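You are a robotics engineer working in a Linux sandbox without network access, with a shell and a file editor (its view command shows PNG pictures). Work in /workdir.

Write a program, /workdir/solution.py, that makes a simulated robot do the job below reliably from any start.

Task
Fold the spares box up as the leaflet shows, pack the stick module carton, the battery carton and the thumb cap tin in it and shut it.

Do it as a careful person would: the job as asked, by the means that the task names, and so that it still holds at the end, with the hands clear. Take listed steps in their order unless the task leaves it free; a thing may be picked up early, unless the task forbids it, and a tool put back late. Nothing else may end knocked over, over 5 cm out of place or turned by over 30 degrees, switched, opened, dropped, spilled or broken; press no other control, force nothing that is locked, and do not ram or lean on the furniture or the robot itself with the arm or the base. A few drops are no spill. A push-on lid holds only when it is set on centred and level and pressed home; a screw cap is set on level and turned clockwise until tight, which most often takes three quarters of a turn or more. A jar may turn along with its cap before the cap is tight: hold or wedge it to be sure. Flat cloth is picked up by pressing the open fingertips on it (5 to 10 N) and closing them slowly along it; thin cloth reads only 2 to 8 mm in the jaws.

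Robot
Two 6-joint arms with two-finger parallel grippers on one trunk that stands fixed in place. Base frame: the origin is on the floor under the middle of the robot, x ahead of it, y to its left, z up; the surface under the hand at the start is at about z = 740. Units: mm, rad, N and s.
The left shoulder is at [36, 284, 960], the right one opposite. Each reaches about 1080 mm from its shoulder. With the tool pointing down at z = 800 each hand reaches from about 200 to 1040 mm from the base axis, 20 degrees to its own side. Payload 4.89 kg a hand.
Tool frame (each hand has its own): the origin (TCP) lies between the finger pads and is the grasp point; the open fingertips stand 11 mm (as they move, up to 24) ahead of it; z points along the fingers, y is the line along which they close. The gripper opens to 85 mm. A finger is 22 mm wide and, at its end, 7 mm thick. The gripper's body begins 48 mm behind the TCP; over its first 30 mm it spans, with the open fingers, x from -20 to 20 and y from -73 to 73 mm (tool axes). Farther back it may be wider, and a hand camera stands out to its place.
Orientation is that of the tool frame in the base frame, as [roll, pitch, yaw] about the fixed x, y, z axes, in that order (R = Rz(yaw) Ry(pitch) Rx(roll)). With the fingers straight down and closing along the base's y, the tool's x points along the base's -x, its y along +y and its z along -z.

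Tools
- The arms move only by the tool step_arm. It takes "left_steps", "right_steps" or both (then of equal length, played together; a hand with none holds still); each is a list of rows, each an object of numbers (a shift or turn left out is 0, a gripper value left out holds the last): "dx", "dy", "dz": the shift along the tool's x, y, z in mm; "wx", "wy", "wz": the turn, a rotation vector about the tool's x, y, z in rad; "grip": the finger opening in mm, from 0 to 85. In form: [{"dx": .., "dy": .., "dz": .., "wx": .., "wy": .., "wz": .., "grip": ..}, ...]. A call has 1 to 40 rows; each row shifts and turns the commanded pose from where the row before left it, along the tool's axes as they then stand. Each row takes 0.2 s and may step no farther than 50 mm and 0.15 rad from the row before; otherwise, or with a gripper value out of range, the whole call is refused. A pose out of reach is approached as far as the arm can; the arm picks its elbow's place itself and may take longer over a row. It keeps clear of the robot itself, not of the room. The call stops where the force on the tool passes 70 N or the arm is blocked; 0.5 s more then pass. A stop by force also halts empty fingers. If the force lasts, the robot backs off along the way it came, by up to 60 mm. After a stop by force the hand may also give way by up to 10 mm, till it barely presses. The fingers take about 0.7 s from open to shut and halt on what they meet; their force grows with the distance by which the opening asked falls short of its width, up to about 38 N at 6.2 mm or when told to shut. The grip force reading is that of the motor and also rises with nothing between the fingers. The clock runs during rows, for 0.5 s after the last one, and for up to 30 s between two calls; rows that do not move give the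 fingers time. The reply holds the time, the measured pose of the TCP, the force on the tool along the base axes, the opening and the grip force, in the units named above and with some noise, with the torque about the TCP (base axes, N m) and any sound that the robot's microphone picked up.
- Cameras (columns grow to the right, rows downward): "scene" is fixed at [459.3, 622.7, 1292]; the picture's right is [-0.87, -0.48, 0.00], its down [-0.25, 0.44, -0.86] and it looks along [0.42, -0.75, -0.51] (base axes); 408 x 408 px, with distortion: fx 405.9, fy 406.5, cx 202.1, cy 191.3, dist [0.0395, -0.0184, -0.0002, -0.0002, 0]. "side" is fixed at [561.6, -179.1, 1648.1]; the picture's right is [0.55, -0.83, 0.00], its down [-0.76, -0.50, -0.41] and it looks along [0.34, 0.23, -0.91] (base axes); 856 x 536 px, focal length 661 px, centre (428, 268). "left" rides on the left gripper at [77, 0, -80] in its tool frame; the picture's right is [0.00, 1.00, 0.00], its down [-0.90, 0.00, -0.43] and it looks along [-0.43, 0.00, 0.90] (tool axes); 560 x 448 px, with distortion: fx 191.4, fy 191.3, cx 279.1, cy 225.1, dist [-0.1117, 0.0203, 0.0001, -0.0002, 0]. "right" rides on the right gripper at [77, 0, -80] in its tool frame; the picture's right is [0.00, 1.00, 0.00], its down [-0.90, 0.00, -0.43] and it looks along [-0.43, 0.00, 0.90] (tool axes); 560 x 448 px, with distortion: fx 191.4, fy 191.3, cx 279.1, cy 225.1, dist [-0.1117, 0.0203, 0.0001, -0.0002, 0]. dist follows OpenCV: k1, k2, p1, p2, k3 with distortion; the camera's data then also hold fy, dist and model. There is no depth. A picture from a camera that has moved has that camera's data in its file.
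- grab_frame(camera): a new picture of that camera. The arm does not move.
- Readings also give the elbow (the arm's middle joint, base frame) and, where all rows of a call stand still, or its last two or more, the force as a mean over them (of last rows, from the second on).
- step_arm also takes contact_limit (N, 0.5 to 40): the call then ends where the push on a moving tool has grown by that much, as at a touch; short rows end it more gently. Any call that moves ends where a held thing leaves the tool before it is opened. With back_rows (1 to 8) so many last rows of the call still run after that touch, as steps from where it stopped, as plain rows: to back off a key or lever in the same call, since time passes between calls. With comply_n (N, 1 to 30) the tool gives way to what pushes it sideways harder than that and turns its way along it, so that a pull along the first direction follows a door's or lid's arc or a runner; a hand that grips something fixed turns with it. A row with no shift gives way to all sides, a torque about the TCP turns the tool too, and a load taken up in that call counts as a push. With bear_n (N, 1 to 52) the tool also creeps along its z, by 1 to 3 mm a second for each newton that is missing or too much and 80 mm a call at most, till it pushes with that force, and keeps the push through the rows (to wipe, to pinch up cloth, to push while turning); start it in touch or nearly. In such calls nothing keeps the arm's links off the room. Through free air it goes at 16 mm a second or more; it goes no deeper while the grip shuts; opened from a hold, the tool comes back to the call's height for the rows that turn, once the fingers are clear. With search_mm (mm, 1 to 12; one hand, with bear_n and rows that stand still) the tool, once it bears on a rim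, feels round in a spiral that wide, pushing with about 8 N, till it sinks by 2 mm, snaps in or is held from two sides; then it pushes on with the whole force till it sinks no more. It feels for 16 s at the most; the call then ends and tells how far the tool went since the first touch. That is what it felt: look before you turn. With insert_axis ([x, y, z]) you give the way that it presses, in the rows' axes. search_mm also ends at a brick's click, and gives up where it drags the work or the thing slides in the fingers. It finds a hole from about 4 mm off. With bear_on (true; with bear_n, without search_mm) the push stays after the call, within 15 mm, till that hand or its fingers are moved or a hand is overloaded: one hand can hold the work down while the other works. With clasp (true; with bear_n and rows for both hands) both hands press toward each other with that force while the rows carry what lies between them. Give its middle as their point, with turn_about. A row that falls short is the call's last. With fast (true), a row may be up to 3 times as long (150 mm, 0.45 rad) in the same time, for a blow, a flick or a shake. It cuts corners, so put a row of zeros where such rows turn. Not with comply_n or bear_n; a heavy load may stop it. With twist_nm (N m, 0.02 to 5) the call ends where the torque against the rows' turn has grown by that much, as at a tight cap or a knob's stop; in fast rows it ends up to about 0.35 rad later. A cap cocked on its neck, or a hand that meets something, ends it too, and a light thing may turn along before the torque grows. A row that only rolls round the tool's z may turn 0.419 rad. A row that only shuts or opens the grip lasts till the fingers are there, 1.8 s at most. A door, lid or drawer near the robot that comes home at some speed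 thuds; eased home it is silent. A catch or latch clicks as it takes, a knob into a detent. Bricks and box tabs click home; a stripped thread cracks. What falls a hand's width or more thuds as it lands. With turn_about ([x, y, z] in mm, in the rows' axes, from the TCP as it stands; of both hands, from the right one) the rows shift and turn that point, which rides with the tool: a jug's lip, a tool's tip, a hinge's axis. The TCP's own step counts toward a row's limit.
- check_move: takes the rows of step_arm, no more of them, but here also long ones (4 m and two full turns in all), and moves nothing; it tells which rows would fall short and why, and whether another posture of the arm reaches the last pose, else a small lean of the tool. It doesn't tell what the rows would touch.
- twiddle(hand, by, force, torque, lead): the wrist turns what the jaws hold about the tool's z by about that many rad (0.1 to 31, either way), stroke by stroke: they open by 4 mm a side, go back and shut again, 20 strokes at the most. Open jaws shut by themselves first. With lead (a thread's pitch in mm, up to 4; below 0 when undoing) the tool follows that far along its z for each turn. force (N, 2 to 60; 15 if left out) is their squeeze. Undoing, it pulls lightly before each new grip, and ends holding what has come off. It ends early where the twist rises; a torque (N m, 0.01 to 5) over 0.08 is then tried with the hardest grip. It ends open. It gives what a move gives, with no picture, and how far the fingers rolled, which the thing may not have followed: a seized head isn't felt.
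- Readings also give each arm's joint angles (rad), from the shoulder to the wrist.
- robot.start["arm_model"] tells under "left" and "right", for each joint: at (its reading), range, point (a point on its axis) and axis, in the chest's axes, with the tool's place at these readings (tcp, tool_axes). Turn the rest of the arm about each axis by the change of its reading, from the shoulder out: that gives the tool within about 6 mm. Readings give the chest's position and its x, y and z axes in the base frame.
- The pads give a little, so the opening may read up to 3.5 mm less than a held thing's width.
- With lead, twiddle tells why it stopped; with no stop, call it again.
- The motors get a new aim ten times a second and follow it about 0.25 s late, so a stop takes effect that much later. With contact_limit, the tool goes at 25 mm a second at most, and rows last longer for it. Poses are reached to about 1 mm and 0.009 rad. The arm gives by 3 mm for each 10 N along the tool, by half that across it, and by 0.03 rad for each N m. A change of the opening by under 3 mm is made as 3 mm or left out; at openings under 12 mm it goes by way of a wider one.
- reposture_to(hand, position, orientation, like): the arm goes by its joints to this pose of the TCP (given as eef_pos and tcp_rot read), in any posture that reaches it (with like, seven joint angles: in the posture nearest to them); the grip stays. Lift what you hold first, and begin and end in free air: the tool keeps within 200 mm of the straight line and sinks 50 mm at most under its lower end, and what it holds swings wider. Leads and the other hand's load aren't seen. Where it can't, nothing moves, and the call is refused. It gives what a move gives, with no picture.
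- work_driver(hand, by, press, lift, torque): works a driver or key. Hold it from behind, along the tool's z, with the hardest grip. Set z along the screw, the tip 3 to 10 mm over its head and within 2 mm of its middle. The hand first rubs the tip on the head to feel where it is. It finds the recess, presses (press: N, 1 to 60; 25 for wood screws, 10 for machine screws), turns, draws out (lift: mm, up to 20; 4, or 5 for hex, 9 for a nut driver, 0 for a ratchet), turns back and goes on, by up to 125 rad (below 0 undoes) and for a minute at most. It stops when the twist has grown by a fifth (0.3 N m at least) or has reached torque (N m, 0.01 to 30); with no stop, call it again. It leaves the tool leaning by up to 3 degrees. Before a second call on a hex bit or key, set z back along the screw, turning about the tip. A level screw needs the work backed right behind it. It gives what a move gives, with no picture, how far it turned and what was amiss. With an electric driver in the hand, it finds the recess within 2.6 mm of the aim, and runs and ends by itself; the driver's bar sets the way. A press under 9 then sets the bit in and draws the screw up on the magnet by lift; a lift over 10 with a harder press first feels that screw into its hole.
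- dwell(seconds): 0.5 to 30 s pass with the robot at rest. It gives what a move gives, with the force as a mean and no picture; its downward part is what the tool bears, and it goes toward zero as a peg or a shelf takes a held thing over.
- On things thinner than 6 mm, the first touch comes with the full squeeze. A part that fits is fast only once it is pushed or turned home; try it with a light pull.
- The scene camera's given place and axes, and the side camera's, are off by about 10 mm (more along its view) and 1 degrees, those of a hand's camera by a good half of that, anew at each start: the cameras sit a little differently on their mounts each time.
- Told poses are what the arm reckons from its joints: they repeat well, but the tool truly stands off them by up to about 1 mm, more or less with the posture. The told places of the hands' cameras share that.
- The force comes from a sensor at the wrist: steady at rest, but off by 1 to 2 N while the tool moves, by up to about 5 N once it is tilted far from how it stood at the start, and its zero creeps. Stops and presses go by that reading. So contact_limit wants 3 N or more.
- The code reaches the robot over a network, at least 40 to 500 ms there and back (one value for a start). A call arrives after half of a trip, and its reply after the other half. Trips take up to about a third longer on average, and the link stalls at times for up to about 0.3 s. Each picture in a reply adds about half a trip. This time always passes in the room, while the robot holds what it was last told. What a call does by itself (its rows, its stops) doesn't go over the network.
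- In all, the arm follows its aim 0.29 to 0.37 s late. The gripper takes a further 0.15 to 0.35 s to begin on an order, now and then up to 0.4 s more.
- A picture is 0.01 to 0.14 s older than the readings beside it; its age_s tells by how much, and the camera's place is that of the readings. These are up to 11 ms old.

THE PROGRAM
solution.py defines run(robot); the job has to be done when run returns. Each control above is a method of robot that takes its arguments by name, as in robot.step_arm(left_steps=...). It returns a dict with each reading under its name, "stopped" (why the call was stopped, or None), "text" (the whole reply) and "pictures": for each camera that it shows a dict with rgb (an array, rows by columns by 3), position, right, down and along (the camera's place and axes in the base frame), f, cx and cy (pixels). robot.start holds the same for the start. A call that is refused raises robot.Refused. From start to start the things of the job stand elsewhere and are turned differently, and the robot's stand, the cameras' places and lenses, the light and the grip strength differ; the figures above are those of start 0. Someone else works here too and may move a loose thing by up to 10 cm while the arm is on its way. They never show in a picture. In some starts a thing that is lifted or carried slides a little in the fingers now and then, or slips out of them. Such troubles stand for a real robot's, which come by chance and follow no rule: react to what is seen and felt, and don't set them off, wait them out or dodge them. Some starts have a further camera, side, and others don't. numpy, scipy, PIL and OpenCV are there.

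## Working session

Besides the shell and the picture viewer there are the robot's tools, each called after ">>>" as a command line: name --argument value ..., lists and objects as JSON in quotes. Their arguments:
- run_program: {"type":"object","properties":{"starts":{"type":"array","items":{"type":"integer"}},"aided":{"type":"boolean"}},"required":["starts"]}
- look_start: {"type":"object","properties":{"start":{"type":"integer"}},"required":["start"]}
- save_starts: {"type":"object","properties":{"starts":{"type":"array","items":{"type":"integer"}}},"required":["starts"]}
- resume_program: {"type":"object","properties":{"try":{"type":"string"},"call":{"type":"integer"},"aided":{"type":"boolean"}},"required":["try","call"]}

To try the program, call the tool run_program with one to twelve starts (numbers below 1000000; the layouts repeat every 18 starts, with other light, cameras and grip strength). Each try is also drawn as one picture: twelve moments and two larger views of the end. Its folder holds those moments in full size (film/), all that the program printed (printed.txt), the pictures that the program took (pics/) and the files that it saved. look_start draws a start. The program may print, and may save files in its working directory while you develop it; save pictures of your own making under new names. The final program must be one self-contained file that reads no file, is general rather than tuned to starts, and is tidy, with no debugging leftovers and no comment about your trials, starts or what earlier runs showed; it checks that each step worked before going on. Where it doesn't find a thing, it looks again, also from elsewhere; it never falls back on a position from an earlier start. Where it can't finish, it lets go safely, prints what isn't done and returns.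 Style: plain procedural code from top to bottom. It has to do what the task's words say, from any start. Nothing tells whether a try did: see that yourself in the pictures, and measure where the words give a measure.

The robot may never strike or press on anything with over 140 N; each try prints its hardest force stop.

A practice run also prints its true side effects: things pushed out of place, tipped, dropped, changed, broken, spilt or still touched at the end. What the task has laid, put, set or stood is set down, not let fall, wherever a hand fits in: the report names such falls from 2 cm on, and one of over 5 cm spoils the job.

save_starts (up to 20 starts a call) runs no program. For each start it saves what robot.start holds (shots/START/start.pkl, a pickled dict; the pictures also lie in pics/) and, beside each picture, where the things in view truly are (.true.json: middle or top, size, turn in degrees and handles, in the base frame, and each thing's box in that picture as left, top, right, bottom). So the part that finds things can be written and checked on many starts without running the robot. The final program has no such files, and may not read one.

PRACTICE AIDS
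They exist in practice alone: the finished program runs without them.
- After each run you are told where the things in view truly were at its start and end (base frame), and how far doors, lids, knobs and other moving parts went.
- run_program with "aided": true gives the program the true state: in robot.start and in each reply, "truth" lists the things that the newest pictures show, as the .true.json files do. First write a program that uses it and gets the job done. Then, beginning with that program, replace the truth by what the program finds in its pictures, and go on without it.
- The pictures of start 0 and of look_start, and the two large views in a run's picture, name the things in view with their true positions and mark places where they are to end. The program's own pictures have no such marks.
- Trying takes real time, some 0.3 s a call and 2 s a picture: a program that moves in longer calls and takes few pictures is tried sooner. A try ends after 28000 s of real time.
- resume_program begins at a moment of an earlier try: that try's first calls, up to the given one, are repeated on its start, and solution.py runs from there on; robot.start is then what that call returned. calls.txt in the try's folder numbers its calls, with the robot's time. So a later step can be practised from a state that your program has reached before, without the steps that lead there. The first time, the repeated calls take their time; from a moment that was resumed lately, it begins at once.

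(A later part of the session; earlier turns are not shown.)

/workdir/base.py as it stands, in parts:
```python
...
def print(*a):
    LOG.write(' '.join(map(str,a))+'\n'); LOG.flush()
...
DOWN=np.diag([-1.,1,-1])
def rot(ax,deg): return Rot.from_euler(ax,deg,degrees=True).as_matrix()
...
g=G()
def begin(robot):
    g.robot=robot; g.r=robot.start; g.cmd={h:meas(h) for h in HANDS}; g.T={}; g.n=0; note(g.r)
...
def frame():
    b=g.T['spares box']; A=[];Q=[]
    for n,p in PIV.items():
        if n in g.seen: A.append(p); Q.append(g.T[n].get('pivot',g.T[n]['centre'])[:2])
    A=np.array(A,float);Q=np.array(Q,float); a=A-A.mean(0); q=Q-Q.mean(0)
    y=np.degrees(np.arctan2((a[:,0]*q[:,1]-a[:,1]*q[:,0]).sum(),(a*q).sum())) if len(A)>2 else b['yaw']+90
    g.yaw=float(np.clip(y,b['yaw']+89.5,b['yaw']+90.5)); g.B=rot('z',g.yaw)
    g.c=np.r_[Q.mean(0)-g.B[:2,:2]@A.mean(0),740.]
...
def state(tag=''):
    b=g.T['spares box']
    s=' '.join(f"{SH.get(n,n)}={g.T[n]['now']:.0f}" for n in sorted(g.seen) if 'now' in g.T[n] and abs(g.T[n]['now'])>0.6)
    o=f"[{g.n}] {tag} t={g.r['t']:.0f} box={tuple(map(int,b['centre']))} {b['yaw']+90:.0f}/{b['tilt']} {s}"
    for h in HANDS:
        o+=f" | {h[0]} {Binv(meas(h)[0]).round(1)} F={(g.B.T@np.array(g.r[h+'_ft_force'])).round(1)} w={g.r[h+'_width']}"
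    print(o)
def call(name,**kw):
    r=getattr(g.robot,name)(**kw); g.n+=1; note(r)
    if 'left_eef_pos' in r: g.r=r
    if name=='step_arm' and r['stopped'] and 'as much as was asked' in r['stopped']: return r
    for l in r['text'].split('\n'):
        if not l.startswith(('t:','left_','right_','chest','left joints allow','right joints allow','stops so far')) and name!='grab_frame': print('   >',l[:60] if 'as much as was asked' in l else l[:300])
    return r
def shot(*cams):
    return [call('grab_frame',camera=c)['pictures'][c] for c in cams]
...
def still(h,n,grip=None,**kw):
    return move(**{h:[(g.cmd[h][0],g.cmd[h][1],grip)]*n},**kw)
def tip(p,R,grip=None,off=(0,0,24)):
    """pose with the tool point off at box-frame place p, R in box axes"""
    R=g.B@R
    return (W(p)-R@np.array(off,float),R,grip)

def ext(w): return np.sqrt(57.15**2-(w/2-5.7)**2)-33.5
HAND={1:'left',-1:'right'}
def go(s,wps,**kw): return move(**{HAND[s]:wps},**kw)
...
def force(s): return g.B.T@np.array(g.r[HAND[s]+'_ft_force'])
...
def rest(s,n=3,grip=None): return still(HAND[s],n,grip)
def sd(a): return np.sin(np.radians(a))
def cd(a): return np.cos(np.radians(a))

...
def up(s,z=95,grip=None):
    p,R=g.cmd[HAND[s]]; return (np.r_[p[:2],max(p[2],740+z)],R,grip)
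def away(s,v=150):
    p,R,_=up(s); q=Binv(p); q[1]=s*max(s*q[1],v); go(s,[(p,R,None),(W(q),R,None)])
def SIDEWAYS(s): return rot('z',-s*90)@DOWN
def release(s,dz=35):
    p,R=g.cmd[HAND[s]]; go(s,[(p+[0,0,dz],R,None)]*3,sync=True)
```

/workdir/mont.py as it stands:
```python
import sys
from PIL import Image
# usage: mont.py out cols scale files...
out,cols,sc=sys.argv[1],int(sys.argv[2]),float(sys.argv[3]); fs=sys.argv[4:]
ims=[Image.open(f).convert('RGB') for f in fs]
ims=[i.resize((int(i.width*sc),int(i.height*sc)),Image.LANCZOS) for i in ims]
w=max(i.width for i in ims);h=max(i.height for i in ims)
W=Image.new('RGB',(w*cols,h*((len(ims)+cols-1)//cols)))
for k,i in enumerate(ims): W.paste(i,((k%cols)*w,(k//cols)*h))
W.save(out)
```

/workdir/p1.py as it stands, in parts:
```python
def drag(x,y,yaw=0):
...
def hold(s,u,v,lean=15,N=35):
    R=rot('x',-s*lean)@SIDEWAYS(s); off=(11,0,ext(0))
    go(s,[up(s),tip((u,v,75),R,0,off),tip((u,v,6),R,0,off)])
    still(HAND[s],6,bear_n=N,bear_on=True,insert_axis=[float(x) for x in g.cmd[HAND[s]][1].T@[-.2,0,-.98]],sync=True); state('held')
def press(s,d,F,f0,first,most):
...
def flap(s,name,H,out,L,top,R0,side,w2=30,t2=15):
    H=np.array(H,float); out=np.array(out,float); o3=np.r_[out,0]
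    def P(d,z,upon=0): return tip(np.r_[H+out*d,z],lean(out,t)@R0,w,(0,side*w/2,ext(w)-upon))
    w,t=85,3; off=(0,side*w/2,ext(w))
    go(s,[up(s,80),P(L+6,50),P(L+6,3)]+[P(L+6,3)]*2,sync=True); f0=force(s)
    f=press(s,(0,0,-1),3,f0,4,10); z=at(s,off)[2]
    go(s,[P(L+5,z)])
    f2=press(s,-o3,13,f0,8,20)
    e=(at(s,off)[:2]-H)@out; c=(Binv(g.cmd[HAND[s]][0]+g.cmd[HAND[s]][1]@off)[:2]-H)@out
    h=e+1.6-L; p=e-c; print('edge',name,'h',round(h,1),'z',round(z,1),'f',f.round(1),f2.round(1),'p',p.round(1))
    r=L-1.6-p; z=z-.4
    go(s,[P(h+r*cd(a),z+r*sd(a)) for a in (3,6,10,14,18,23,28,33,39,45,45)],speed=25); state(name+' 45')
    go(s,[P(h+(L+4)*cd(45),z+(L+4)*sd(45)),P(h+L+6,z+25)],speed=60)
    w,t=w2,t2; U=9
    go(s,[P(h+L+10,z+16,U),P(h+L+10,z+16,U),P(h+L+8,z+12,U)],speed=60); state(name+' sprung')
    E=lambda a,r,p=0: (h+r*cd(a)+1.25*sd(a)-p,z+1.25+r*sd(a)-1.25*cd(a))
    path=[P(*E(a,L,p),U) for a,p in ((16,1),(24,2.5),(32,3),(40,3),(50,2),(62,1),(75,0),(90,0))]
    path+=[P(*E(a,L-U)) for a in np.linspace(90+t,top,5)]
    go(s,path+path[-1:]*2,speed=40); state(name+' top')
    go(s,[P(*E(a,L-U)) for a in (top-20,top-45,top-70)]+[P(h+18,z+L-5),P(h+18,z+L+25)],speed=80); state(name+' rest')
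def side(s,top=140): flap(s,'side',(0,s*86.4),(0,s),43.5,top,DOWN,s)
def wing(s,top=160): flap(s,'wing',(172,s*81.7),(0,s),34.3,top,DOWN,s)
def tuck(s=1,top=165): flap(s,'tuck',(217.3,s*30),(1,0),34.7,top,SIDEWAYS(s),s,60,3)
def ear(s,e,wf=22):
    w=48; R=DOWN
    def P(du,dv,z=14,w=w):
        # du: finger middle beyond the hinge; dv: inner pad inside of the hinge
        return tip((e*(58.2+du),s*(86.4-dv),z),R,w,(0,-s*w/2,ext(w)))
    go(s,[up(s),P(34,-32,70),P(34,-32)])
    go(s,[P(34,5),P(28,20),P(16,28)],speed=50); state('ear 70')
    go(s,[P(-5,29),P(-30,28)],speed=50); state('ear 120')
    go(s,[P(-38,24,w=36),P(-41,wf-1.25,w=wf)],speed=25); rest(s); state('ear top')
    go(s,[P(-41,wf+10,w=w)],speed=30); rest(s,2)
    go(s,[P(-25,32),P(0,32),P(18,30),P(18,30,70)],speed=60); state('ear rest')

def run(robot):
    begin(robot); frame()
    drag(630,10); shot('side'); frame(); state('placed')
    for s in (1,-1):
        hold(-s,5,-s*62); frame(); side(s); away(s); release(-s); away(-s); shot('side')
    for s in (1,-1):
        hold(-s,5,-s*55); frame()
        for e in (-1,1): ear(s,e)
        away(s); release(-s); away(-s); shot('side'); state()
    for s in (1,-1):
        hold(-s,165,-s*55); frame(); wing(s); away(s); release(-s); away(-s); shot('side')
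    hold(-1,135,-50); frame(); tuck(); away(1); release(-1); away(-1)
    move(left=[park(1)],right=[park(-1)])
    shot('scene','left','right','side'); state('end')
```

```bash
cd /workdir && ./L
```

```text
drag err [-121.   -12.6] 17.5
[3] dragged t=12 box=(639, 15, 741) -4/0 Rbe=1 | l [-137.6   56.1   26.2] F=[ 4.9  0.8 10.2] w=0.0 | r [ -68.  -147.8   26.1] F=[ 3.1  3.  12.3] w=0.0
drag err [-8.  -4.6] 4.5
[7] dragged t=18 box=(632, 11, 741) -1/0 Rbe=1 | l [  2.2 104.   25.9] F=[ 5.2  0.8 10.8] w=0.0 | r [  20.3 -111.1   26. ] F=[-1.9  4.9 11.4] w=0.0
drag err [-1.6 -0.2] 1.0
[10] placed t=23 box=(632, 10, 742) -1/0 Rbe=1 | l [ -0.3 150.3  93.4] F=[0.1 0.  0.1] w=0.0 | r [  -0.4 -149.7   93.3] F=[-0.4 -0.2  0.3] w=0.0
[12] held t=28 box=(632, 10, 741) -1/0 Rbe=1 | l [ -0.8 150.4  93.7] F=[ 0.2  0.1 -0.1] w=0.0 | r [  3.7 -57.1  27.6] F=[-0.8 -2.3 35.5] w=0.0
edge side h 1.0 z 0.1 f 2.8 12.8 p 4.6
[18] side 45 t=42 box=(632, 10, 741) -1/0 Ls=41 Rbe=1 | l [-0.3 75.7 40. ] F=[-3.4 11.5  5.2] w=85.7 | r [  3.6 -58.1  27.7] F=[-0.1 -3.5 35.4] w=0.0
[20] side sprung t=46 box=(632, 10, 741) -1/0 Ls=16 Rbe=1 | l [ -0.6 127.8  28.7] F=[-0.4 -0.1 -0.8] w=30.4 | r [  3.7 -58.1  27.7] F=[-0.6 -2.  35.5] w=0.0
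[21] side top t=51 box=(632, 10, 741) -1/0 Lbe=-1 Lfe=-1 Ls=135 Rbe=1 | l [-0.  53.5 52. ] F=[-1.   2.1  3. ] w=30.9 | r [  3.7 -58.1  27.7] F=[-0.3 -2.2 35.2] w=0.0
[22] side rest t=53 box=(632, 10, 741) -1/0 Lbe=-1 Lfe=-1 Ls=70 Rbe=1 | l [-0.  96.1 94. ] F=[-0.2 -0.  -1.3] w=30.4 | r [  3.7 -58.1  27.7] F=[-0.7 -2.  35.2] w=0.0
[28] held t=66 box=(631, 10, 741) -1/0 Lbe=-1 Lfe=-1 Ls=70 Rbe=1 | l [ 4.6 57.8 27.2] F=[-0.6  0.4 35.7] w=0.0 | r [   0.1 -150.3   94.5] F=[-0.7 -0.7  0. ] w=0.0
edge side h 0.3 z 0.2 f 2.5 13.9 p 4.4
[34] side 45 t=79 box=(631, 11, 741) -1/0 Lbe=-1 Lfe=-1 Ls=70 Rbe=1 Rs=41 | l [ 4.7 59.4 27.1] F=[ 0.1  5.3 35.8] w=0.0 | r [  0.2 -74.9  40.2] F=[ -2.3 -11.8   4.8] w=85.7
[36] side sprung t=83 box=(631, 11, 741) -1/0 Lbe=-1 Lfe=-1 Ls=70 Rbe=1 Rs=16 | l [ 4.7 59.3 27.1] F=[-0.4  4.2 36.1] w=0.0 | r [  -0.4 -127.6   29.3] F=[-1.  -0.5  0. ] w=30.0
[37] side top t=88 box=(631, 11, 741) -1/0 Lbe=-1 Lfe=-1 Ls=70 Rbe=-2 Rfe=-2 Rs=135 | l [ 4.7 59.1 27.1] F=[ 0.2  3.5 35.7] w=0.0 | r [  0.3 -53.3  51.9] F=[-0.4 -2.5  3.5] w=30.4
[38] side rest t=90 box=(631, 11, 741) -1/0 Lbe=-1 Lfe=-1 Ls=70 Rbe=-1 Rfe=-1 Rs=70 | l [ 4.7 59.  27.1] F=[-0.1  3.  36. ] w=0.0 | r [  0.6 -95.8  93.8] F=[-0.9 -0.2  0.2] w=30.0
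[44] held t=103 box=(630, 11, 741) -1/0 Lbe=-1 Lfe=-1 Ls=70 Rbe=-1 Rfe=-1 Rs=70 | l [  1.2 150.5  95.2] F=[-0.4 -0.3 -0.7] w=0.0 | r [  5.5 -50.3  27.5] F=[-1.1 -2.5 36.3] w=0.0
[46] ear 70 t=110 box=(631, 11, 741) -1/0 Lbe=-1 Lfe=82 Ls=88 Rbe=-1 Rfe=-1 Rs=70 | l [-75.3  82.4  35.2] F=[-0.7  0.7  0. ] w=48.1 | r [  5.8 -50.7  27.5] F=[-1.  -1.9 36.3] w=0.0
[47] ear 120 t=112 box=(631, 11, 741) -1/0 Lbe=-1 Lfe=142 Ls=72 Rbe=-1 Rfe=-1 Rs=70 | l [-29.3  82.7  34.9] F=[-0.6 -0.1  0.3] w=48.1 | r [  5.8 -50.6  27.5] F=[-0.4 -1.5 36.2] w=0.0
[49] ear top t=115 box=(631, 11, 741) -1/0 Lbe=-1 Lfe=159 Ls=90 Rbe=-1 Rfe=-1 Rs=70 | l [-18.2  77.8  37.8] F=[-1.9  3.1 -0.7] w=22.5 | r [  5.9 -50.6  27.5] F=[-0.4 -1.7 36. ] w=0.0
[52] ear rest t=122 box=(630, 11, 741) 0/0 Lbe=-1 Lfe=88 Ls=70 Rbe=-1 Rfe=-1 Rs=70 | l [-77.   80.5  91.3] F=[ 0.1  0.2 -0.5] w=48.3 | r [  5.5 -50.2  27.7] F=[-0.9 -0.3 35.9] w=0.0
[54] ear 70 t=127 box=(630, 11, 741) 0/0 Lbe=84 Lfe=88 Ls=84 Rbe=-1 Rfe=-1 Rs=70 | l [73.8 82.7 35.4] F=[0.7 0.1 0.5] w=48.3 | r [  5.6 -50.2  27.7] F=[-1.  -0.4 36.1] w=0.0
[55] ear 120 t=129 box=(630, 11, 741) 0/0 Lbe=140 Lfe=88 Ls=71 Rbe=-1 Rfe=-1 Rs=70 | l [27.5 82.7 35.3] F=[ 0.  -0.5  0.4] w=48.3 | r [  5.6 -50.2  27.7] F=[-1.  -0.5 35.4] w=0.0
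[57] ear top t=132 box=(630, 11, 741) 0/0 Lbe=160 Lfe=88 Ls=92 Rbe=-1 Rfe=-1 Rs=70 | l [17.  78.3 38.1] F=[ 2.   4.8 -0.4] w=20.4 | r [  5.5 -50.4  27.7] F=[-1.4 -1.  36.5] w=0.0
[60] ear rest t=138 box=(630, 11, 741) 0/0 Lbe=88 Lfe=88 Ls=71 Rbe=-1 Rfe=-1 Rs=70 | l [75.8 81.1 90.9] F=[-0.5 -0.   0.3] w=48.3 | r [  5.8 -50.2  27.7] F=[-0.3 -0.4 35.9] w=0.0
[64]  t=144 box=(629, 11, 742) -1/0 Lbe=88 Lfe=88 Ls=71 Rbe=-1 Rfe=-1 Rs=70 | l [ 76.3 150.2  94.9] F=[-0.3  0.2  0. ] w=48.3 | r [   2.3 -150.2   95.3] F=[-0.9 -0.   0.1] w=0.0
[66] held t=152 box=(629, 11, 741) -1/0 Lbe=88 Lfe=88 Ls=71 Rbe=-1 Rfe=-1 Rs=70 | l [ 2.9 50.8 27.1] F=[-0.8  0.6 36.1] w=0.0 | r [   2.  -149.9   95.7] F=[-0.6 -0.  -0.3] w=0.0
[68] ear 70 t=158 box=(629, 11, 741) -1/0 Lbe=88 Lfe=88 Ls=71 Rbe=-1 Rfe=83 Rs=88 | l [ 4.7 50.3 27.1] F=[-0.8  0.3 36.7] w=0.0 | r [-74.7 -83.4  35.6] F=[-0.9 -1.4  1. ] w=48.3
[69] ear 120 t=161 box=(629, 11, 741) -1/0 Lbe=88 Lfe=88 Ls=71 Rbe=-1 Rfe=143 Rs=72 | l [ 4.7 50.3 27.1] F=[-0.8  0.3 36.6] w=0.0 | r [-28.8 -82.5  35. ] F=[-0.7 -0.2  0.9] w=48.3
[71] ear top t=164 box=(629, 11, 741) -1/0 Lbe=88 Lfe=88 Ls=71 Rbe=-1 Rfe=159 Rs=90 | l [ 4.7 50.3 27.1] F=[-0.6  0.4 36.5] w=0.0 | r [-18.1 -77.3  37.5] F=[-1.9 -2.4  0.1] w=22.5
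[74] ear rest t=170 box=(628, 11, 741) -1/0 Lbe=88 Lfe=88 Ls=71 Rbe=-1 Rfe=88 Rs=70 | l [ 4.3 49.9 27.1] F=[-1.7 -0.5 36.5] w=0.0 | r [-76.3 -80.9  91.5] F=[-0.2  0.1 -0.4] w=48.7
[76] ear 70 t=175 box=(628, 11, 741) -1/0 Lbe=88 Lfe=88 Ls=71 Rbe=83 Rfe=88 Rs=87 | l [ 4.4 49.9 27.1] F=[-1.5 -0.6 36.6] w=0.0 | r [ 73.5 -82.5  35.8] F=[ 0.5 -1.1  1.1] w=48.7
[77] ear 120 t=177 box=(628, 11, 741) -1/0 Lbe=88 Lfe=88 Ls=71 Rbe=142 Rfe=88 Rs=71 | l [ 4.4 50.  27.1] F=[-1.3 -0.1 36.2] w=0.0 | r [ 28.2 -82.7  34.9] F=[ 0.3 -0.2  0.4] w=48.7
[79] ear top t=181 box=(628, 11, 741) -1/0 Lbe=88 Lfe=88 Ls=71 Rbe=157 Rfe=88 Rs=90 | l [ 4.4 50.  27.1] F=[-1.3 -0.2 36.5] w=0.0 | r [ 17.  -77.8  37.7] F=[-1.  -1.4 -0.6] w=22.9
[82] ear rest t=187 box=(628, 11, 741) -1/0 Lbe=88 Lfe=88 Ls=71 Rbe=87 Rfe=88 Rs=71 | l [ 4.7 49.9 27.1] F=[-0.3 -0.9 35.9] w=0.0 | r [ 75.9 -80.3  90.7] F=[-0.4 -0.3 -0.8] w=47.7
[86]  t=192 box=(627, 11, 741) -1/0 Lbe=88 Lfe=88 Ls=71 Rbe=87 Rfe=88 Rs=71 | l [  1.9 150.3  95.1] F=[-0.6 -0.6 -0.8] w=0.0 | r [  76.4 -149.8   95. ] F=[-0.   0.3 -0.1] w=47.7
[88] held t=200 box=(627, 11, 742) -1/0 Lbe=88 Lfe=88 Ls=71 Rbe=87 Rs=71 | l [  1.3 150.4  95.5] F=[-0.6 -0.5 -0.7] w=0.0 | r [163.1 -51.1  27.4] F=[-1.7 -2.2 34.1] w=0.0
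edge wing h 2.4 z 0.0 f 2.9 15.0 p 5.7
[94] wing 45 t=214 box=(628, 11, 742) -1/0 Lbe=88 Lfe=88 Lw=40 Ls=71 Rbe=87 Rfe=88 Rs=71 | l [172.4  65.6  34.1] F=[-1.4 13.1  5.7] w=85.7 | r [164.8 -50.1  27.4] F=[-1.6 -2.7 35.6] w=0.0
[96] wing sprung t=218 box=(628, 11, 742) -1/0 Lbe=88 Lfe=88 Lw=16 Ls=71 Rbe=87 Rfe=88 Rs=71 | l [171.7 115.9  29.5] F=[-0.4 -0.  -0.6] w=30.0 | r [164.8 -50.1  27.4] F=[-2.5 -2.5 36.5] w=0.0
[97] wing top t=222 box=(628, 11, 742) -1/0 Lbe=88 Lfe=88 Lw=154 Ls=71 Rbe=87 Rfe=88 Rs=71 | l [172.4  52.1  38.4] F=[-1.4  0.6  3.3] w=30.0 | r [164.8 -50.2  27.4] F=[-2.  -2.3 36.1] w=0.0
[98] wing rest t=225 box=(628, 11, 742) -1/0 Lbe=88 Lfe=88 Lw=81 Ls=71 Rbe=87 Rfe=88 Rs=71 | l [171.1  93.7  85.1] F=[-0.6 -0.4 -0.8] w=30.0 | r [164.9 -50.1  27.4] F=[-1.5 -2.  35.1] w=0.0
[104] held t=238 box=(626, 11, 742) -1/0 Lbe=88 Lfe=88 Lw=81 Ls=71 Rbe=87 Rfe=88 Rs=71 | l [163.5  50.6  27.1] F=[ 0.6  1.2 35.5] w=0.0 | r [ 161.1 -150.    95.9] F=[-0.4  0.1 -0.3] w=0.0
edge wing h 1.8 z 0.2 f 3.9 14.1 p 5.3
[113] wing 45 t=257 box=(626, 11, 742) -1/0 Lbe=88 Lfe=88 Lw=81 Ls=71 Rbe=87 Rfe=88 Rw=41 Rs=71 | l [164.6  51.4  27.1] F=[ 1.1  2.1 35. ] w=0.0 | r [173.1 -65.   34.8] F=[ -2.6 -13.9   6.2] w=85.7
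[115] wing sprung t=260 box=(626, 11, 742) -1/0 Lbe=88 Lfe=88 Lw=81 Ls=71 Rbe=87 Rfe=88 Rw=17 Rs=71 | l [164.6  51.5  27.1] F=[ 1.1  1.  35.3] w=0.0 | r [ 172.3 -114.7   30. ] F=[-0.4 -0.9  0.6] w=30.4
[116] wing top t=264 box=(626, 11, 742) -1/0 Lbe=88 Lfe=88 Lw=81 Ls=71 Rbe=87 Rfe=88 Rw=155 Rs=71 | l [164.6  51.5  27.1] F=[ 1.   1.3 35.4] w=0.0 | r [172.9 -51.8  38.6] F=[-1.  -0.8  4. ] w=30.9
[117] wing rest t=267 box=(626, 11, 742) -1/0 Lbe=88 Lfe=88 Lw=81 Ls=71 Rbe=87 Rfe=88 Rw=81 Rs=71 | l [164.6  51.5  27.1] F=[ 1.2  1.  35.1] w=0.0 | r [172.7 -92.5  85.3] F=[-0.3 -0.6  0.2] w=30.4
[123] held t=280 box=(625, 11, 742) -1/0 Lbe=88 Lw=81 Ls=71 Rbe=87 Rfe=88 Rw=81 Rs=71 | l [161.1 150.6  95. ] F=[-0.1 -0.4 -0.7] w=0.0 | r [134.4 -45.1  27.7] F=[-1.1 -2.4 36. ] w=0.0
edge tuck h -0.0 z -0.1 f 2.8 11.7 p 4.3
[130] tuck 45 t=294 box=(623, 9, 742) 0/0 Lbe=88 Lw=81 Ls=71 tk=40 Rbe=87 Rfe=88 Rw=81 Rs=71 | l [199.4  31.8  34. ] F=[9.3 3.4 2.1] w=85.7 | r [134.7 -44.8  27.6] F=[-4.  -2.2 37.2] w=0.0
[132] tuck sprung t=297 box=(623, 9, 742) 0/0 Lbe=88 Lw=81 Ls=70 tk=16 Rbe=87 Rfe=88 Rw=81 Rs=71 | l [230.5  29.9  21.9] F=[0.1 0.  0.1] w=60.1 | r [134.7 -44.9  27.6] F=[-3.5 -1.7 36.7] w=0.0
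[133] tuck top t=302 box=(623, 9, 742) 0/0 Lbe=88 Lw=81 Ls=70 tk=158 Rbe=87 Rfe=88 Rw=81 Rs=71 | l [163.6  30.2  30. ] F=[-0.   0.3  4.1] w=60.5 | r [134.8 -44.8  27.6] F=[-3.2 -1.7 36.6] w=0.0
[134] tuck rest t=304 box=(623, 9, 742) 0/0 Lbe=88 Lw=81 Ls=70 tk=83 Rbe=87 Rfe=88 Rw=81 Rs=71 | l [206.2  30.1  78.1] F=[ 0.  -0.1 -0.2] w=60.1 | r [134.8 -44.8  27.6] F=[-3.1 -1.8 36.9] w=0.0
[142] end t=314 box=(622, 9, 742) 0/0 Lbe=88 Lfe=88 Lw=81 Ls=70 Rbe=87 Rfe=88 Rw=81 Rs=71 | l [-20.6 230.  151.4] F=[-0.3  0.4  0.1] w=60.1 | r [ -18.1 -230.6  154.2] F=[-1.  -0.6 -0.3] w=0.0
```

```bash
cd /workdir && ls runs/015_start0/pics | tail -8
python3 mont.py v/a.png 2 1.0 $(ls runs/015_start0/pics/*.png | tail -4)
```

```text
173_scene.json
173_scene.png
174_left.json
174_left.png
175_right.json
175_right.png
176_side.json
176_side.png
```

View /workdir/v/a.png

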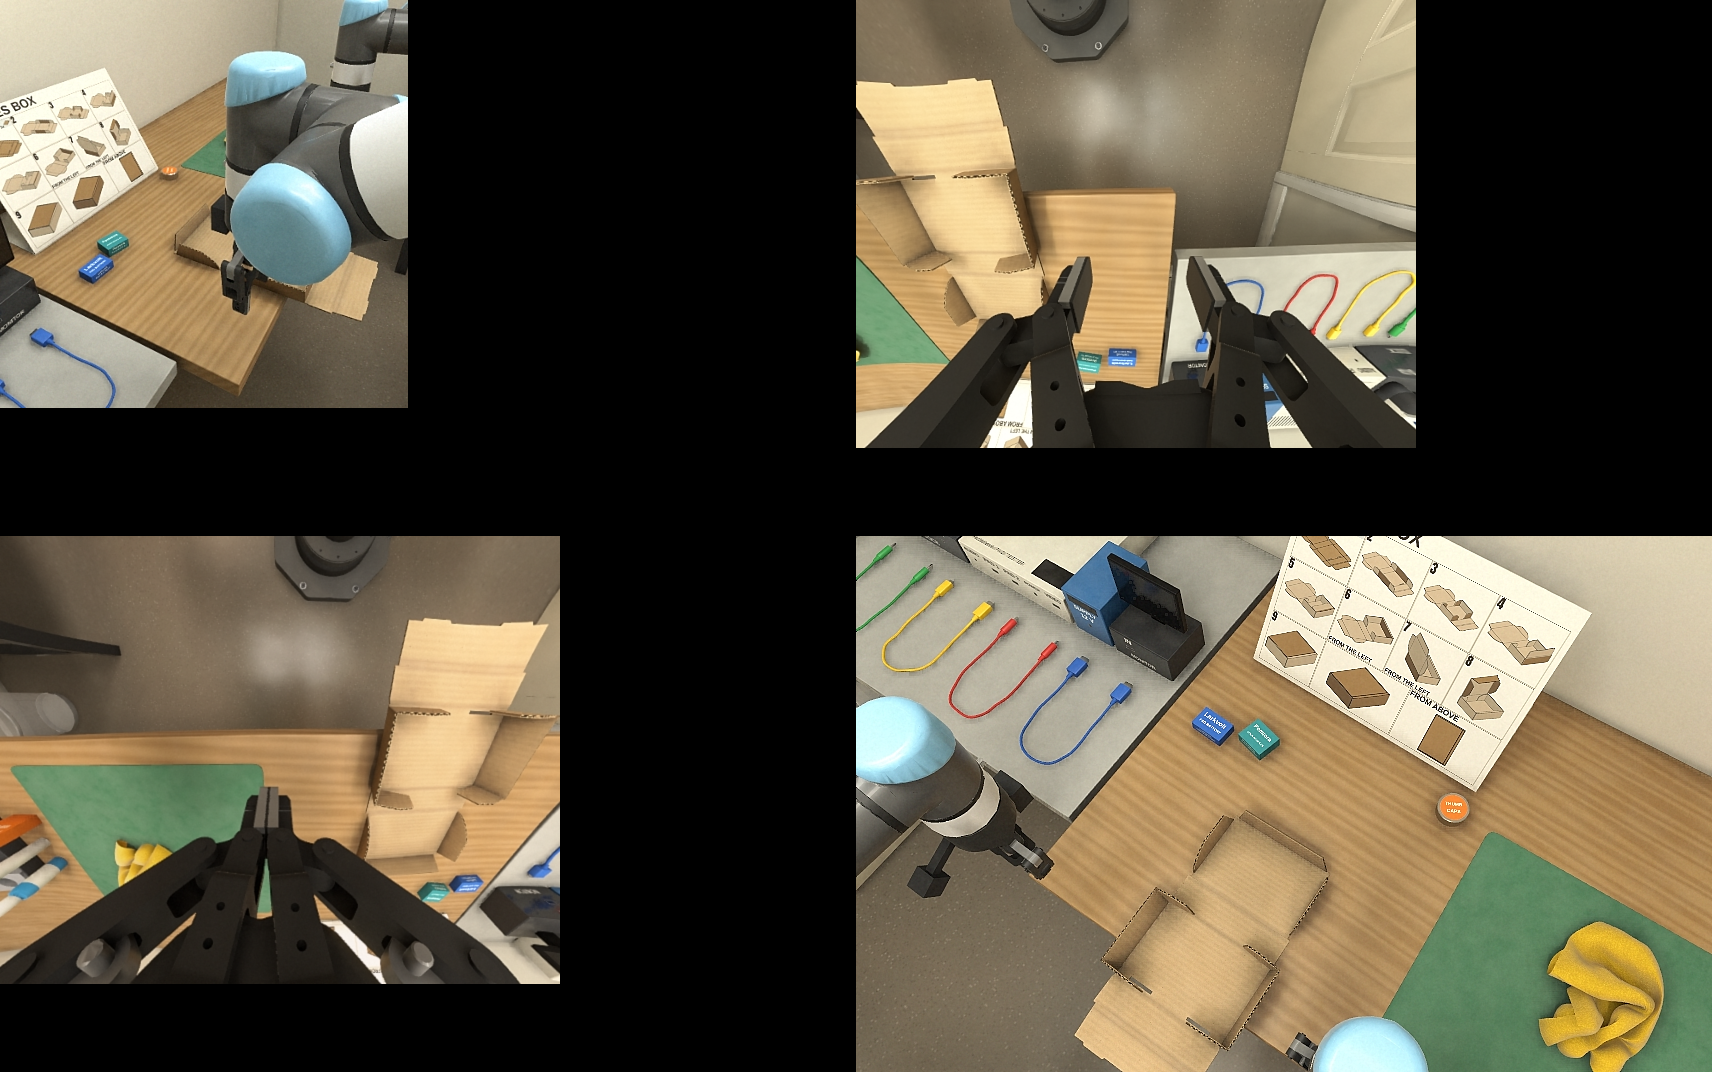

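```bash
cd /workdir && python3 - <<'EOF'
s=open('/workdir/p1.py').read()
s=s[:s.index('def run(')]
s+='''
def run(robot):
    begin(robot); shot('side'); frame(); s=1
    p,R=g.cmd['left']; R0=R
    top=(p+g.B@[0,-.5,-1],R,None); back=(p+g.B@[0,42,8],R,None); mid=(p+g.B@[0,20,12],R,None)
    for sec in (3,0,0,6,12,25):
        go(s,[mid,top,top] if sec!=3 else [top],speed=60)
        if sec: call('dwell',seconds=sec)
        a=g.T['left side']['now']; f=force(s).round(1)
        go(s,[mid,back,back],speed=80); print(sec,a,f,'rest',g.T['left side']['now'])
    call('dwell',seconds=30); print(g.T['left side']['now'])
'''
open('/workdir/e3.py','w').write(s)
EOF
cat base.py e3.py > solution.py
```

```text
(no output)
```

>>> resume_program --try "015_start0" --call 21 --aided true

```text
start 0: the program ran to its end; ended at 156 s after 18 calls; force stops 0; side effects: spares box is still touched; picture: runs/016_start0/film.png
truly, at the start (base frame, mm): spares box middle [751.0, 23.0, 741.0], turned -108.0 degrees; stick module carton middle [963.0, 133.0, 750.0], turned -105.0 degrees; spares box inside top [753.0, 22.0, 743.0], turned -108.0 degrees; battery carton middle [943.0, 207.0, 749.0], turned -95.0 degrees; thumb cap tin middle [1022.0, -175.0, 750.0], turned -63.0 degrees; spares box right side middle [718.0, -81.0, 741.0], turned to 0.0 degrees (shut 90.0, open 0.0); spares box inner wall middle [624.0, 63.0, 741.0], turned to -0.0 degrees (shut 90.0, open 0.0); spares box right front ear middle [637.0, -55.0, 741.0], turned to -0.0 degrees (shut 90.0, open 0.0); spares box left front ear middle [702.0, 151.0, 741.0], turned to -0.0 degrees (shut 90.0, open 0.0); spares box wall top middle [648.0, 55.0, 741.0], turned to -0.0 degrees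 (shut 90.0, open 0.0); spares box right back ear middle [797.0, -105.0, 741.0], turned to 0.0 degrees (shut 90.0, open 0.0); spares box front wall middle [672.0, 48.0, 741.0], turned to -0.0 degrees (shut 90.0, open 0.0); spares box right lid wing middle [878.0, -120.0, 741.0], turned to 0.0 degrees (shut 90.0, open 0.0); spares box left side middle [784.0, 126.0, 741.0], turned to 0.0 degrees (shut 90.0, open 0.0); spares box back wall middle [830.0, -2.0, 741.0], turned to -0.0 degrees (shut 90.0, open 0.0); spares box lid middle [905.0, -26.0, 741.0], turned to -0.0 degrees (shut 90.0, open 0.0)
truly, at the end (base frame, mm): spares box middle [632.0, 10.0, 741.0], turned -91.0 degrees; stick module carton middle [963.0, 133.0, 750.0], turned -105.0 degrees; spares box inside top [634.0, 10.0, 743.0], turned -91.0 degrees; battery carton middle [943.0, 207.0, 749.0], turned -95.0 degrees; thumb cap tin middle [1022.0, -175.0, 750.0], turned -63.0 degrees; spares box left side middle [634.0, 100.0, 763.0], turned to 81.1 degrees (shut 90.0, open 0.0); spares box right side middle [630.0, -98.0, 741.0], turned to 0.5 degrees (shut 90.0, open 0.0); spares box left front ear middle [549.0, 102.0, 762.0], turned to -1.0 degrees (shut 90.0, open 0.0); spares box left back ear middle [717.0, 99.0, 763.0], turned to -1.1 degrees (shut 90.0, open 0.0); spares box right back ear middle [712.0, -100.0, 742.0], turned to 1.1 degrees (shut 90.0, open 0.0); spares box back wall middle [715.0, 8.0, 741.0], turned to 0.1 degrees (shut 90.0, open 0.0); spares box right front ear middle [545.0, -96.0, 742.0], turned to 0.5 degrees (shut 90.0, open 0.0); spares box front wall middle [549.0, 12.0, 741.0], turned to -0.0 degrees (shut 90.0, open 0.0); spares box wall top middle [524.0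, 13.0, 741.0], turned to -0.0 degrees (shut 90.0, open 0.0); spares box inner wall middle [500.0, 13.0, 741.0], turned to -0.0 degrees (shut 90.0, open 0.0); spares box right lid wing middle [794.0, -91.0, 742.0], turned to 0.0 degrees (shut 90.0, open 0.0)
truly, parts that move: spares box right side turns from 90 (shut) to 0 (open) degrees: 0 at the start, -0.1 to 0.5 on the way, 0.5 at the end; spares box inner wall turns from 90 (shut) to 0 (open) degrees: -0 at the start, -0 to -0 on the way, -0 at the end; spares box right front ear turns from 90 (shut) to 0 (open) degrees: -0 at the start, -0 to 0.6 on the way, 0.5 at the end; spares box left front ear turns from 90 (shut) to 0 (open) degrees: -0 at the start, -4.2 to 0.3 on the way, -1 at the end; spares box wall top turns from 90 (shut) to 0 (open) degrees: -0 at the start, -0 to -0 on the way, -0 at the end; spares box right back ear turns from 90 (shut) to 0 (open) degrees: 0 at the start, 0 to 1.2 on the way, 1.1 at the end; spares box front wall turns from 90 (shut) to 0 (open) degrees: -0 at the start, -0 to 0.1 on the way, -0 at the end; spares box right lid wing turns from 90 (shut) to 0 (open) degrees: 0 at the start, 0 to 0 on the way, 0 at the end
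```

```bash
cd /workdir && ./L
```

```text
3 136.1 [-1.3  2.4  3.4] rest 79.3
0 136.4 [0.  5.2 2. ] rest 79.9
0 136.3 [-0.5  5.5  1.5] rest 80.3
6 136.4 [-1.1  3.9  2.6] rest 81.1
12 135.9 [-0.3  4.   1.6] rest 81.1
25 136.0 [-0.9  3.8  2.4] rest 81.1
81.1
```

```bash
cd /workdir
python3 - <<'EOF'
s=open('/workdir/p1.py').read()
s=s[:s.index('def run(')]
s=s.replace("go(s,path+path[-1:]*2,speed=40); state(name+' top')","go(s,path,speed=40); call('dwell',seconds=4); state(name+' top')")
s=s.replace("def side(s,top=140)","def side(s,top=153)").replace("; state(name+' 45')","").replace("; state(name+' sprung')","").replace("; state('ear 70')","").replace("; state('ear 120')","").replace("; state('held')","")
s=s.replace("def ear(s,e,wf=22)","def ear(s,e,wf=27)").replace("P(-41,wf-1.25,w=wf)],speed=25); rest(s);","P(-39,wf-1.25,w=wf)],speed=25); call('dwell',seconds=4);").replace("P(-41,wf+10,w=w)","P(-39,wf+8,w=w)")
s=s.replace("go(s,[up(s),P(34,-32,70),P(34,-32)])","go(s,[up(s),P(34,-26,70),P(34,-26)])")
s+='''
def prefold():
    drag(635,10); shot('side'); frame(); state('placed')
    for s in (1,-1):
        hold(-s,5,-s*60); frame(); side(s); away(s); release(-s); away(-s); shot('side')
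    for s in (1,-1):
        hold(-s,5,-s*55); frame()
        for e in (-1,1): ear(s,e)
        away(s); release(-s); away(-s); shot('side')
    for s in (1,-1):
        hold(-s,165,-s*55); frame(); wing(s); away(s); release(-s); away(-s); shot('side')
    hold(-1,135,-50); frame(); tuck(); away(1); release(-1); away(-1)
    shot('side'); state('prefolded')
'''
open('/workdir/p1.py','w').write(s)
EOF
cat > p2.py <<'EOF'
def holdback(s,u=25,N=35):
    R=rot('y',15)@rot('z',-s*179)@DOWN; off=(0,0,ext(0))
    go(s,[up(s,110),tip((u,s*150,90),R,0,off),tip((u,0,80),R,0,off),tip((u,0,8),R,0,off)])
    still(HAND[s],6,bear_n=N,bear_on=True,insert_axis=[float(x) for x in g.cmd[HAND[s]][1].T@[-.2,0,-.98]],sync=True); state('held')
def front(s):
    def P(p,t,w,y=0,upon=0):
        return tip((p[0],0,p[1]),rot('y',-t)@SIDEWAYS(s),w,(0,s*(w/2+y),ext(w)-upon))
    H=np.array([-61.7,1.25]); D=lambda a: np.array([-cd(a),sd(a)]); w=38
    go(s,[up(s,110),P((-170,70),30,w,7,12),P((-165,0),30,w,7,12)],sync=True)
    go(s,[P(H+D(a)*r,30,w,7,12) for a,r in ((0,92),(5,89),(15,88),(30,87),(45,86),(60,86))],speed=50); state('fw 60')
    def C(th,r):
        t1=min(th*.8,90); h2=H+D(90)*42.9+D(90+t1)*6.9
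        return h2+D(90+th)*r+D(th)*1.25
    go(s,[P(H+D(a)*r,30,w,7) for a,r in ((75,75),(92,77))]+[P(C(30,28),30,w,7)],speed=50); state('th 30')
    go(s,[P(C(45,28),30,w,7),P(C(60,28),28,w,4),P(C(75,28),25,w),P(C(90,27),22,w)],speed=40); state('th 90'); shot('side')
    for th,t in ((110,12),(130,5),(150,0),(165,0)):
        c=C(th,28); w=(c[0]+63.5)/cd(t)
        go(s,[P(c,t,w)]*4,speed=25); state(f'th {th}')
    go(s,[tip((-58.2,0,16),SIDEWAYS(s),8,(0,0,ext(10)))]*6,speed=25); state('pinch'); print(g.r[HAND[s]+'_finger_force']); shot('side')
    rest(s,5,30); state('open'); release(s,60); state('up')
EOF
cat > r.py <<'EOF'
def run(robot):
    begin(robot); frame(); prefold()
    frame(); holdback(-1); frame(); front(1); away(1); release(-1,70); away(-1); shot('side','scene'); state('end')
EOF
cat base.py p1.py p2.py r.py > solution.py
```

```text
(no output)
```

>>> run_program --starts '[0]' --aided true

```text
start 0: the program ran to its end; ended at 399 s after 168 calls; force stops 0; side effects: none; picture: runs/017_start0/film.png
truly, at the start (base frame, mm): spares box middle [751.0, 23.0, 741.0], turned -108.0 degrees; stick module carton middle [963.0, 133.0, 750.0], turned -105.0 degrees; spares box inside top [753.0, 22.0, 743.0], turned -108.0 degrees; battery carton middle [943.0, 207.0, 749.0], turned -95.0 degrees; thumb cap tin middle [1022.0, -175.0, 750.0], turned -63.0 degrees; spares box right side middle [718.0, -81.0, 741.0], turned to 0.0 degrees (shut 90.0, open 0.0); spares box inner wall middle [624.0, 63.0, 741.0], turned to -0.0 degrees (shut 90.0, open 0.0); spares box right front ear middle [637.0, -55.0, 741.0], turned to -0.0 degrees (shut 90.0, open 0.0); spares box left front ear middle [702.0, 151.0, 741.0],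 turned to -0.0 degrees (shut 90.0, open 0.0); spares box wall top middle [648.0, 55.0, 741.0], turned to -0.0 degrees (shut 90.0, open 0.0); spares box right back ear middle [797.0, -105.0, 741.0], turned to 0.0 degrees (shut 90.0, open 0.0); spares box front wall middle [672.0, 48.0, 741.0], turned to -0.0 degrees (shut 90.0, open 0.0); spares box right lid wing middle [878.0, -120.0, 741.0], turned to 0.0 degrees (shut 90.0, open 0.0); spares box left side middle [784.0, 126.0, 741.0], turned to 0.0 degrees (shut 90.0, open 0.0); spares box back wall middle [830.0, -2.0, 741.0], turned to -0.0 degrees (shut 90.0, open 0.0); spares box lid middle [905.0, -26.0, 741.0], turned to -0.0 degrees (shut 90.0, open 0.0)
truly, at the end (base frame, mm): spares box middle [628.0, 9.0, 741.0], turned -90.0 degrees; stick module carton middle [963.0, 133.0, 750.0], turned -105.0 degrees; spares box inside top [630.0, 9.0, 743.0], turned -90.0 degrees; battery carton middle [943.0, 207.0, 749.0], turned -95.0 degrees; thumb cap tin middle [1022.0, -175.0, 750.0], turned -63.0 degrees; spares box right side middle [627.0, -82.0, 763.0], turned to 77.6 degrees (shut 90.0, open 0.0); spares box right back ear middle [687.0, -58.0, 768.0], turned to 86.3 degrees (shut 90.0, open 0.0); spares box left front ear middle [543.0, 118.0, 742.0], turned to 0.2 degrees (shut 90.0, open 0.0); spares box left side middle [629.0, 117.0, 742.0], turned to 0.4 degrees (shut 90.0, open 0.0); spares box right front ear middle [569.0, -55.0, 768.0], turned to 89.3 degrees (shut 90.0, open 0.0); spares box right lid wing middle [791.0, -74.0, 757.0], turned to 90.9 degrees (shut 90.0, open 0.0); spares box front wall middle [545.0, 10.0, 741.0], turned to -1.3 degrees (shut 90.0, open 0.0); spares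 box back wall middle [711.0, 9.0, 741.0], turned to -0.0 degrees (shut 90.0, open 0.0); spares box left back ear middle [711.0, 117.0, 742.0], turned to 0.5 degrees (shut 90.0, open 0.0); spares box wall top middle [520.0, 10.0, 740.0], turned to 0.1 degrees (shut 90.0, open 0.0); spares box inner wall middle [495.0, 10.0, 740.0], turned to 0.4 degrees (shut 90.0, open 0.0)
truly, parts that move: spares box right side turns from 90 (shut) to 0 (open) degrees: 0 at the start, -0.1 to 144.8 on the way, 77.6 at the end; spares box inner wall turns from 90 (shut) to 0 (open) degrees: -0 at the start, -0 to 0.4 on the way, 0.4 at the end; spares box right front ear turns from 90 (shut) to 0 (open) degrees: -0 at the start, -24.2 to 154.1 on the way, 89.3 at the end; spares box left front ear turns from 90 (shut) to 0 (open) degrees: -0 at the start, -0 to 0.3 on the way, 0.2 at the end; spares box wall top turns from 90 (shut) to 0 (open) degrees: -0 at the start, -0 to 0.1 on the way, 0.1 at the end; spares box right back ear turns from 90 (shut) to 0 (open) degrees: 0 at the start, -24.2 to 150.4 on the way, 86.3 at the end; spares box front wall turns from 90 (shut) to 0 (open) degrees: -0 at the start, -1.8 to 0.2 on the way, -1.3 at the end; spares box right lid wing turns from 90 (shut) to 0 (open) degrees: 0 at the start, 0 to 156.4 on the way, 90.9 at the end
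```

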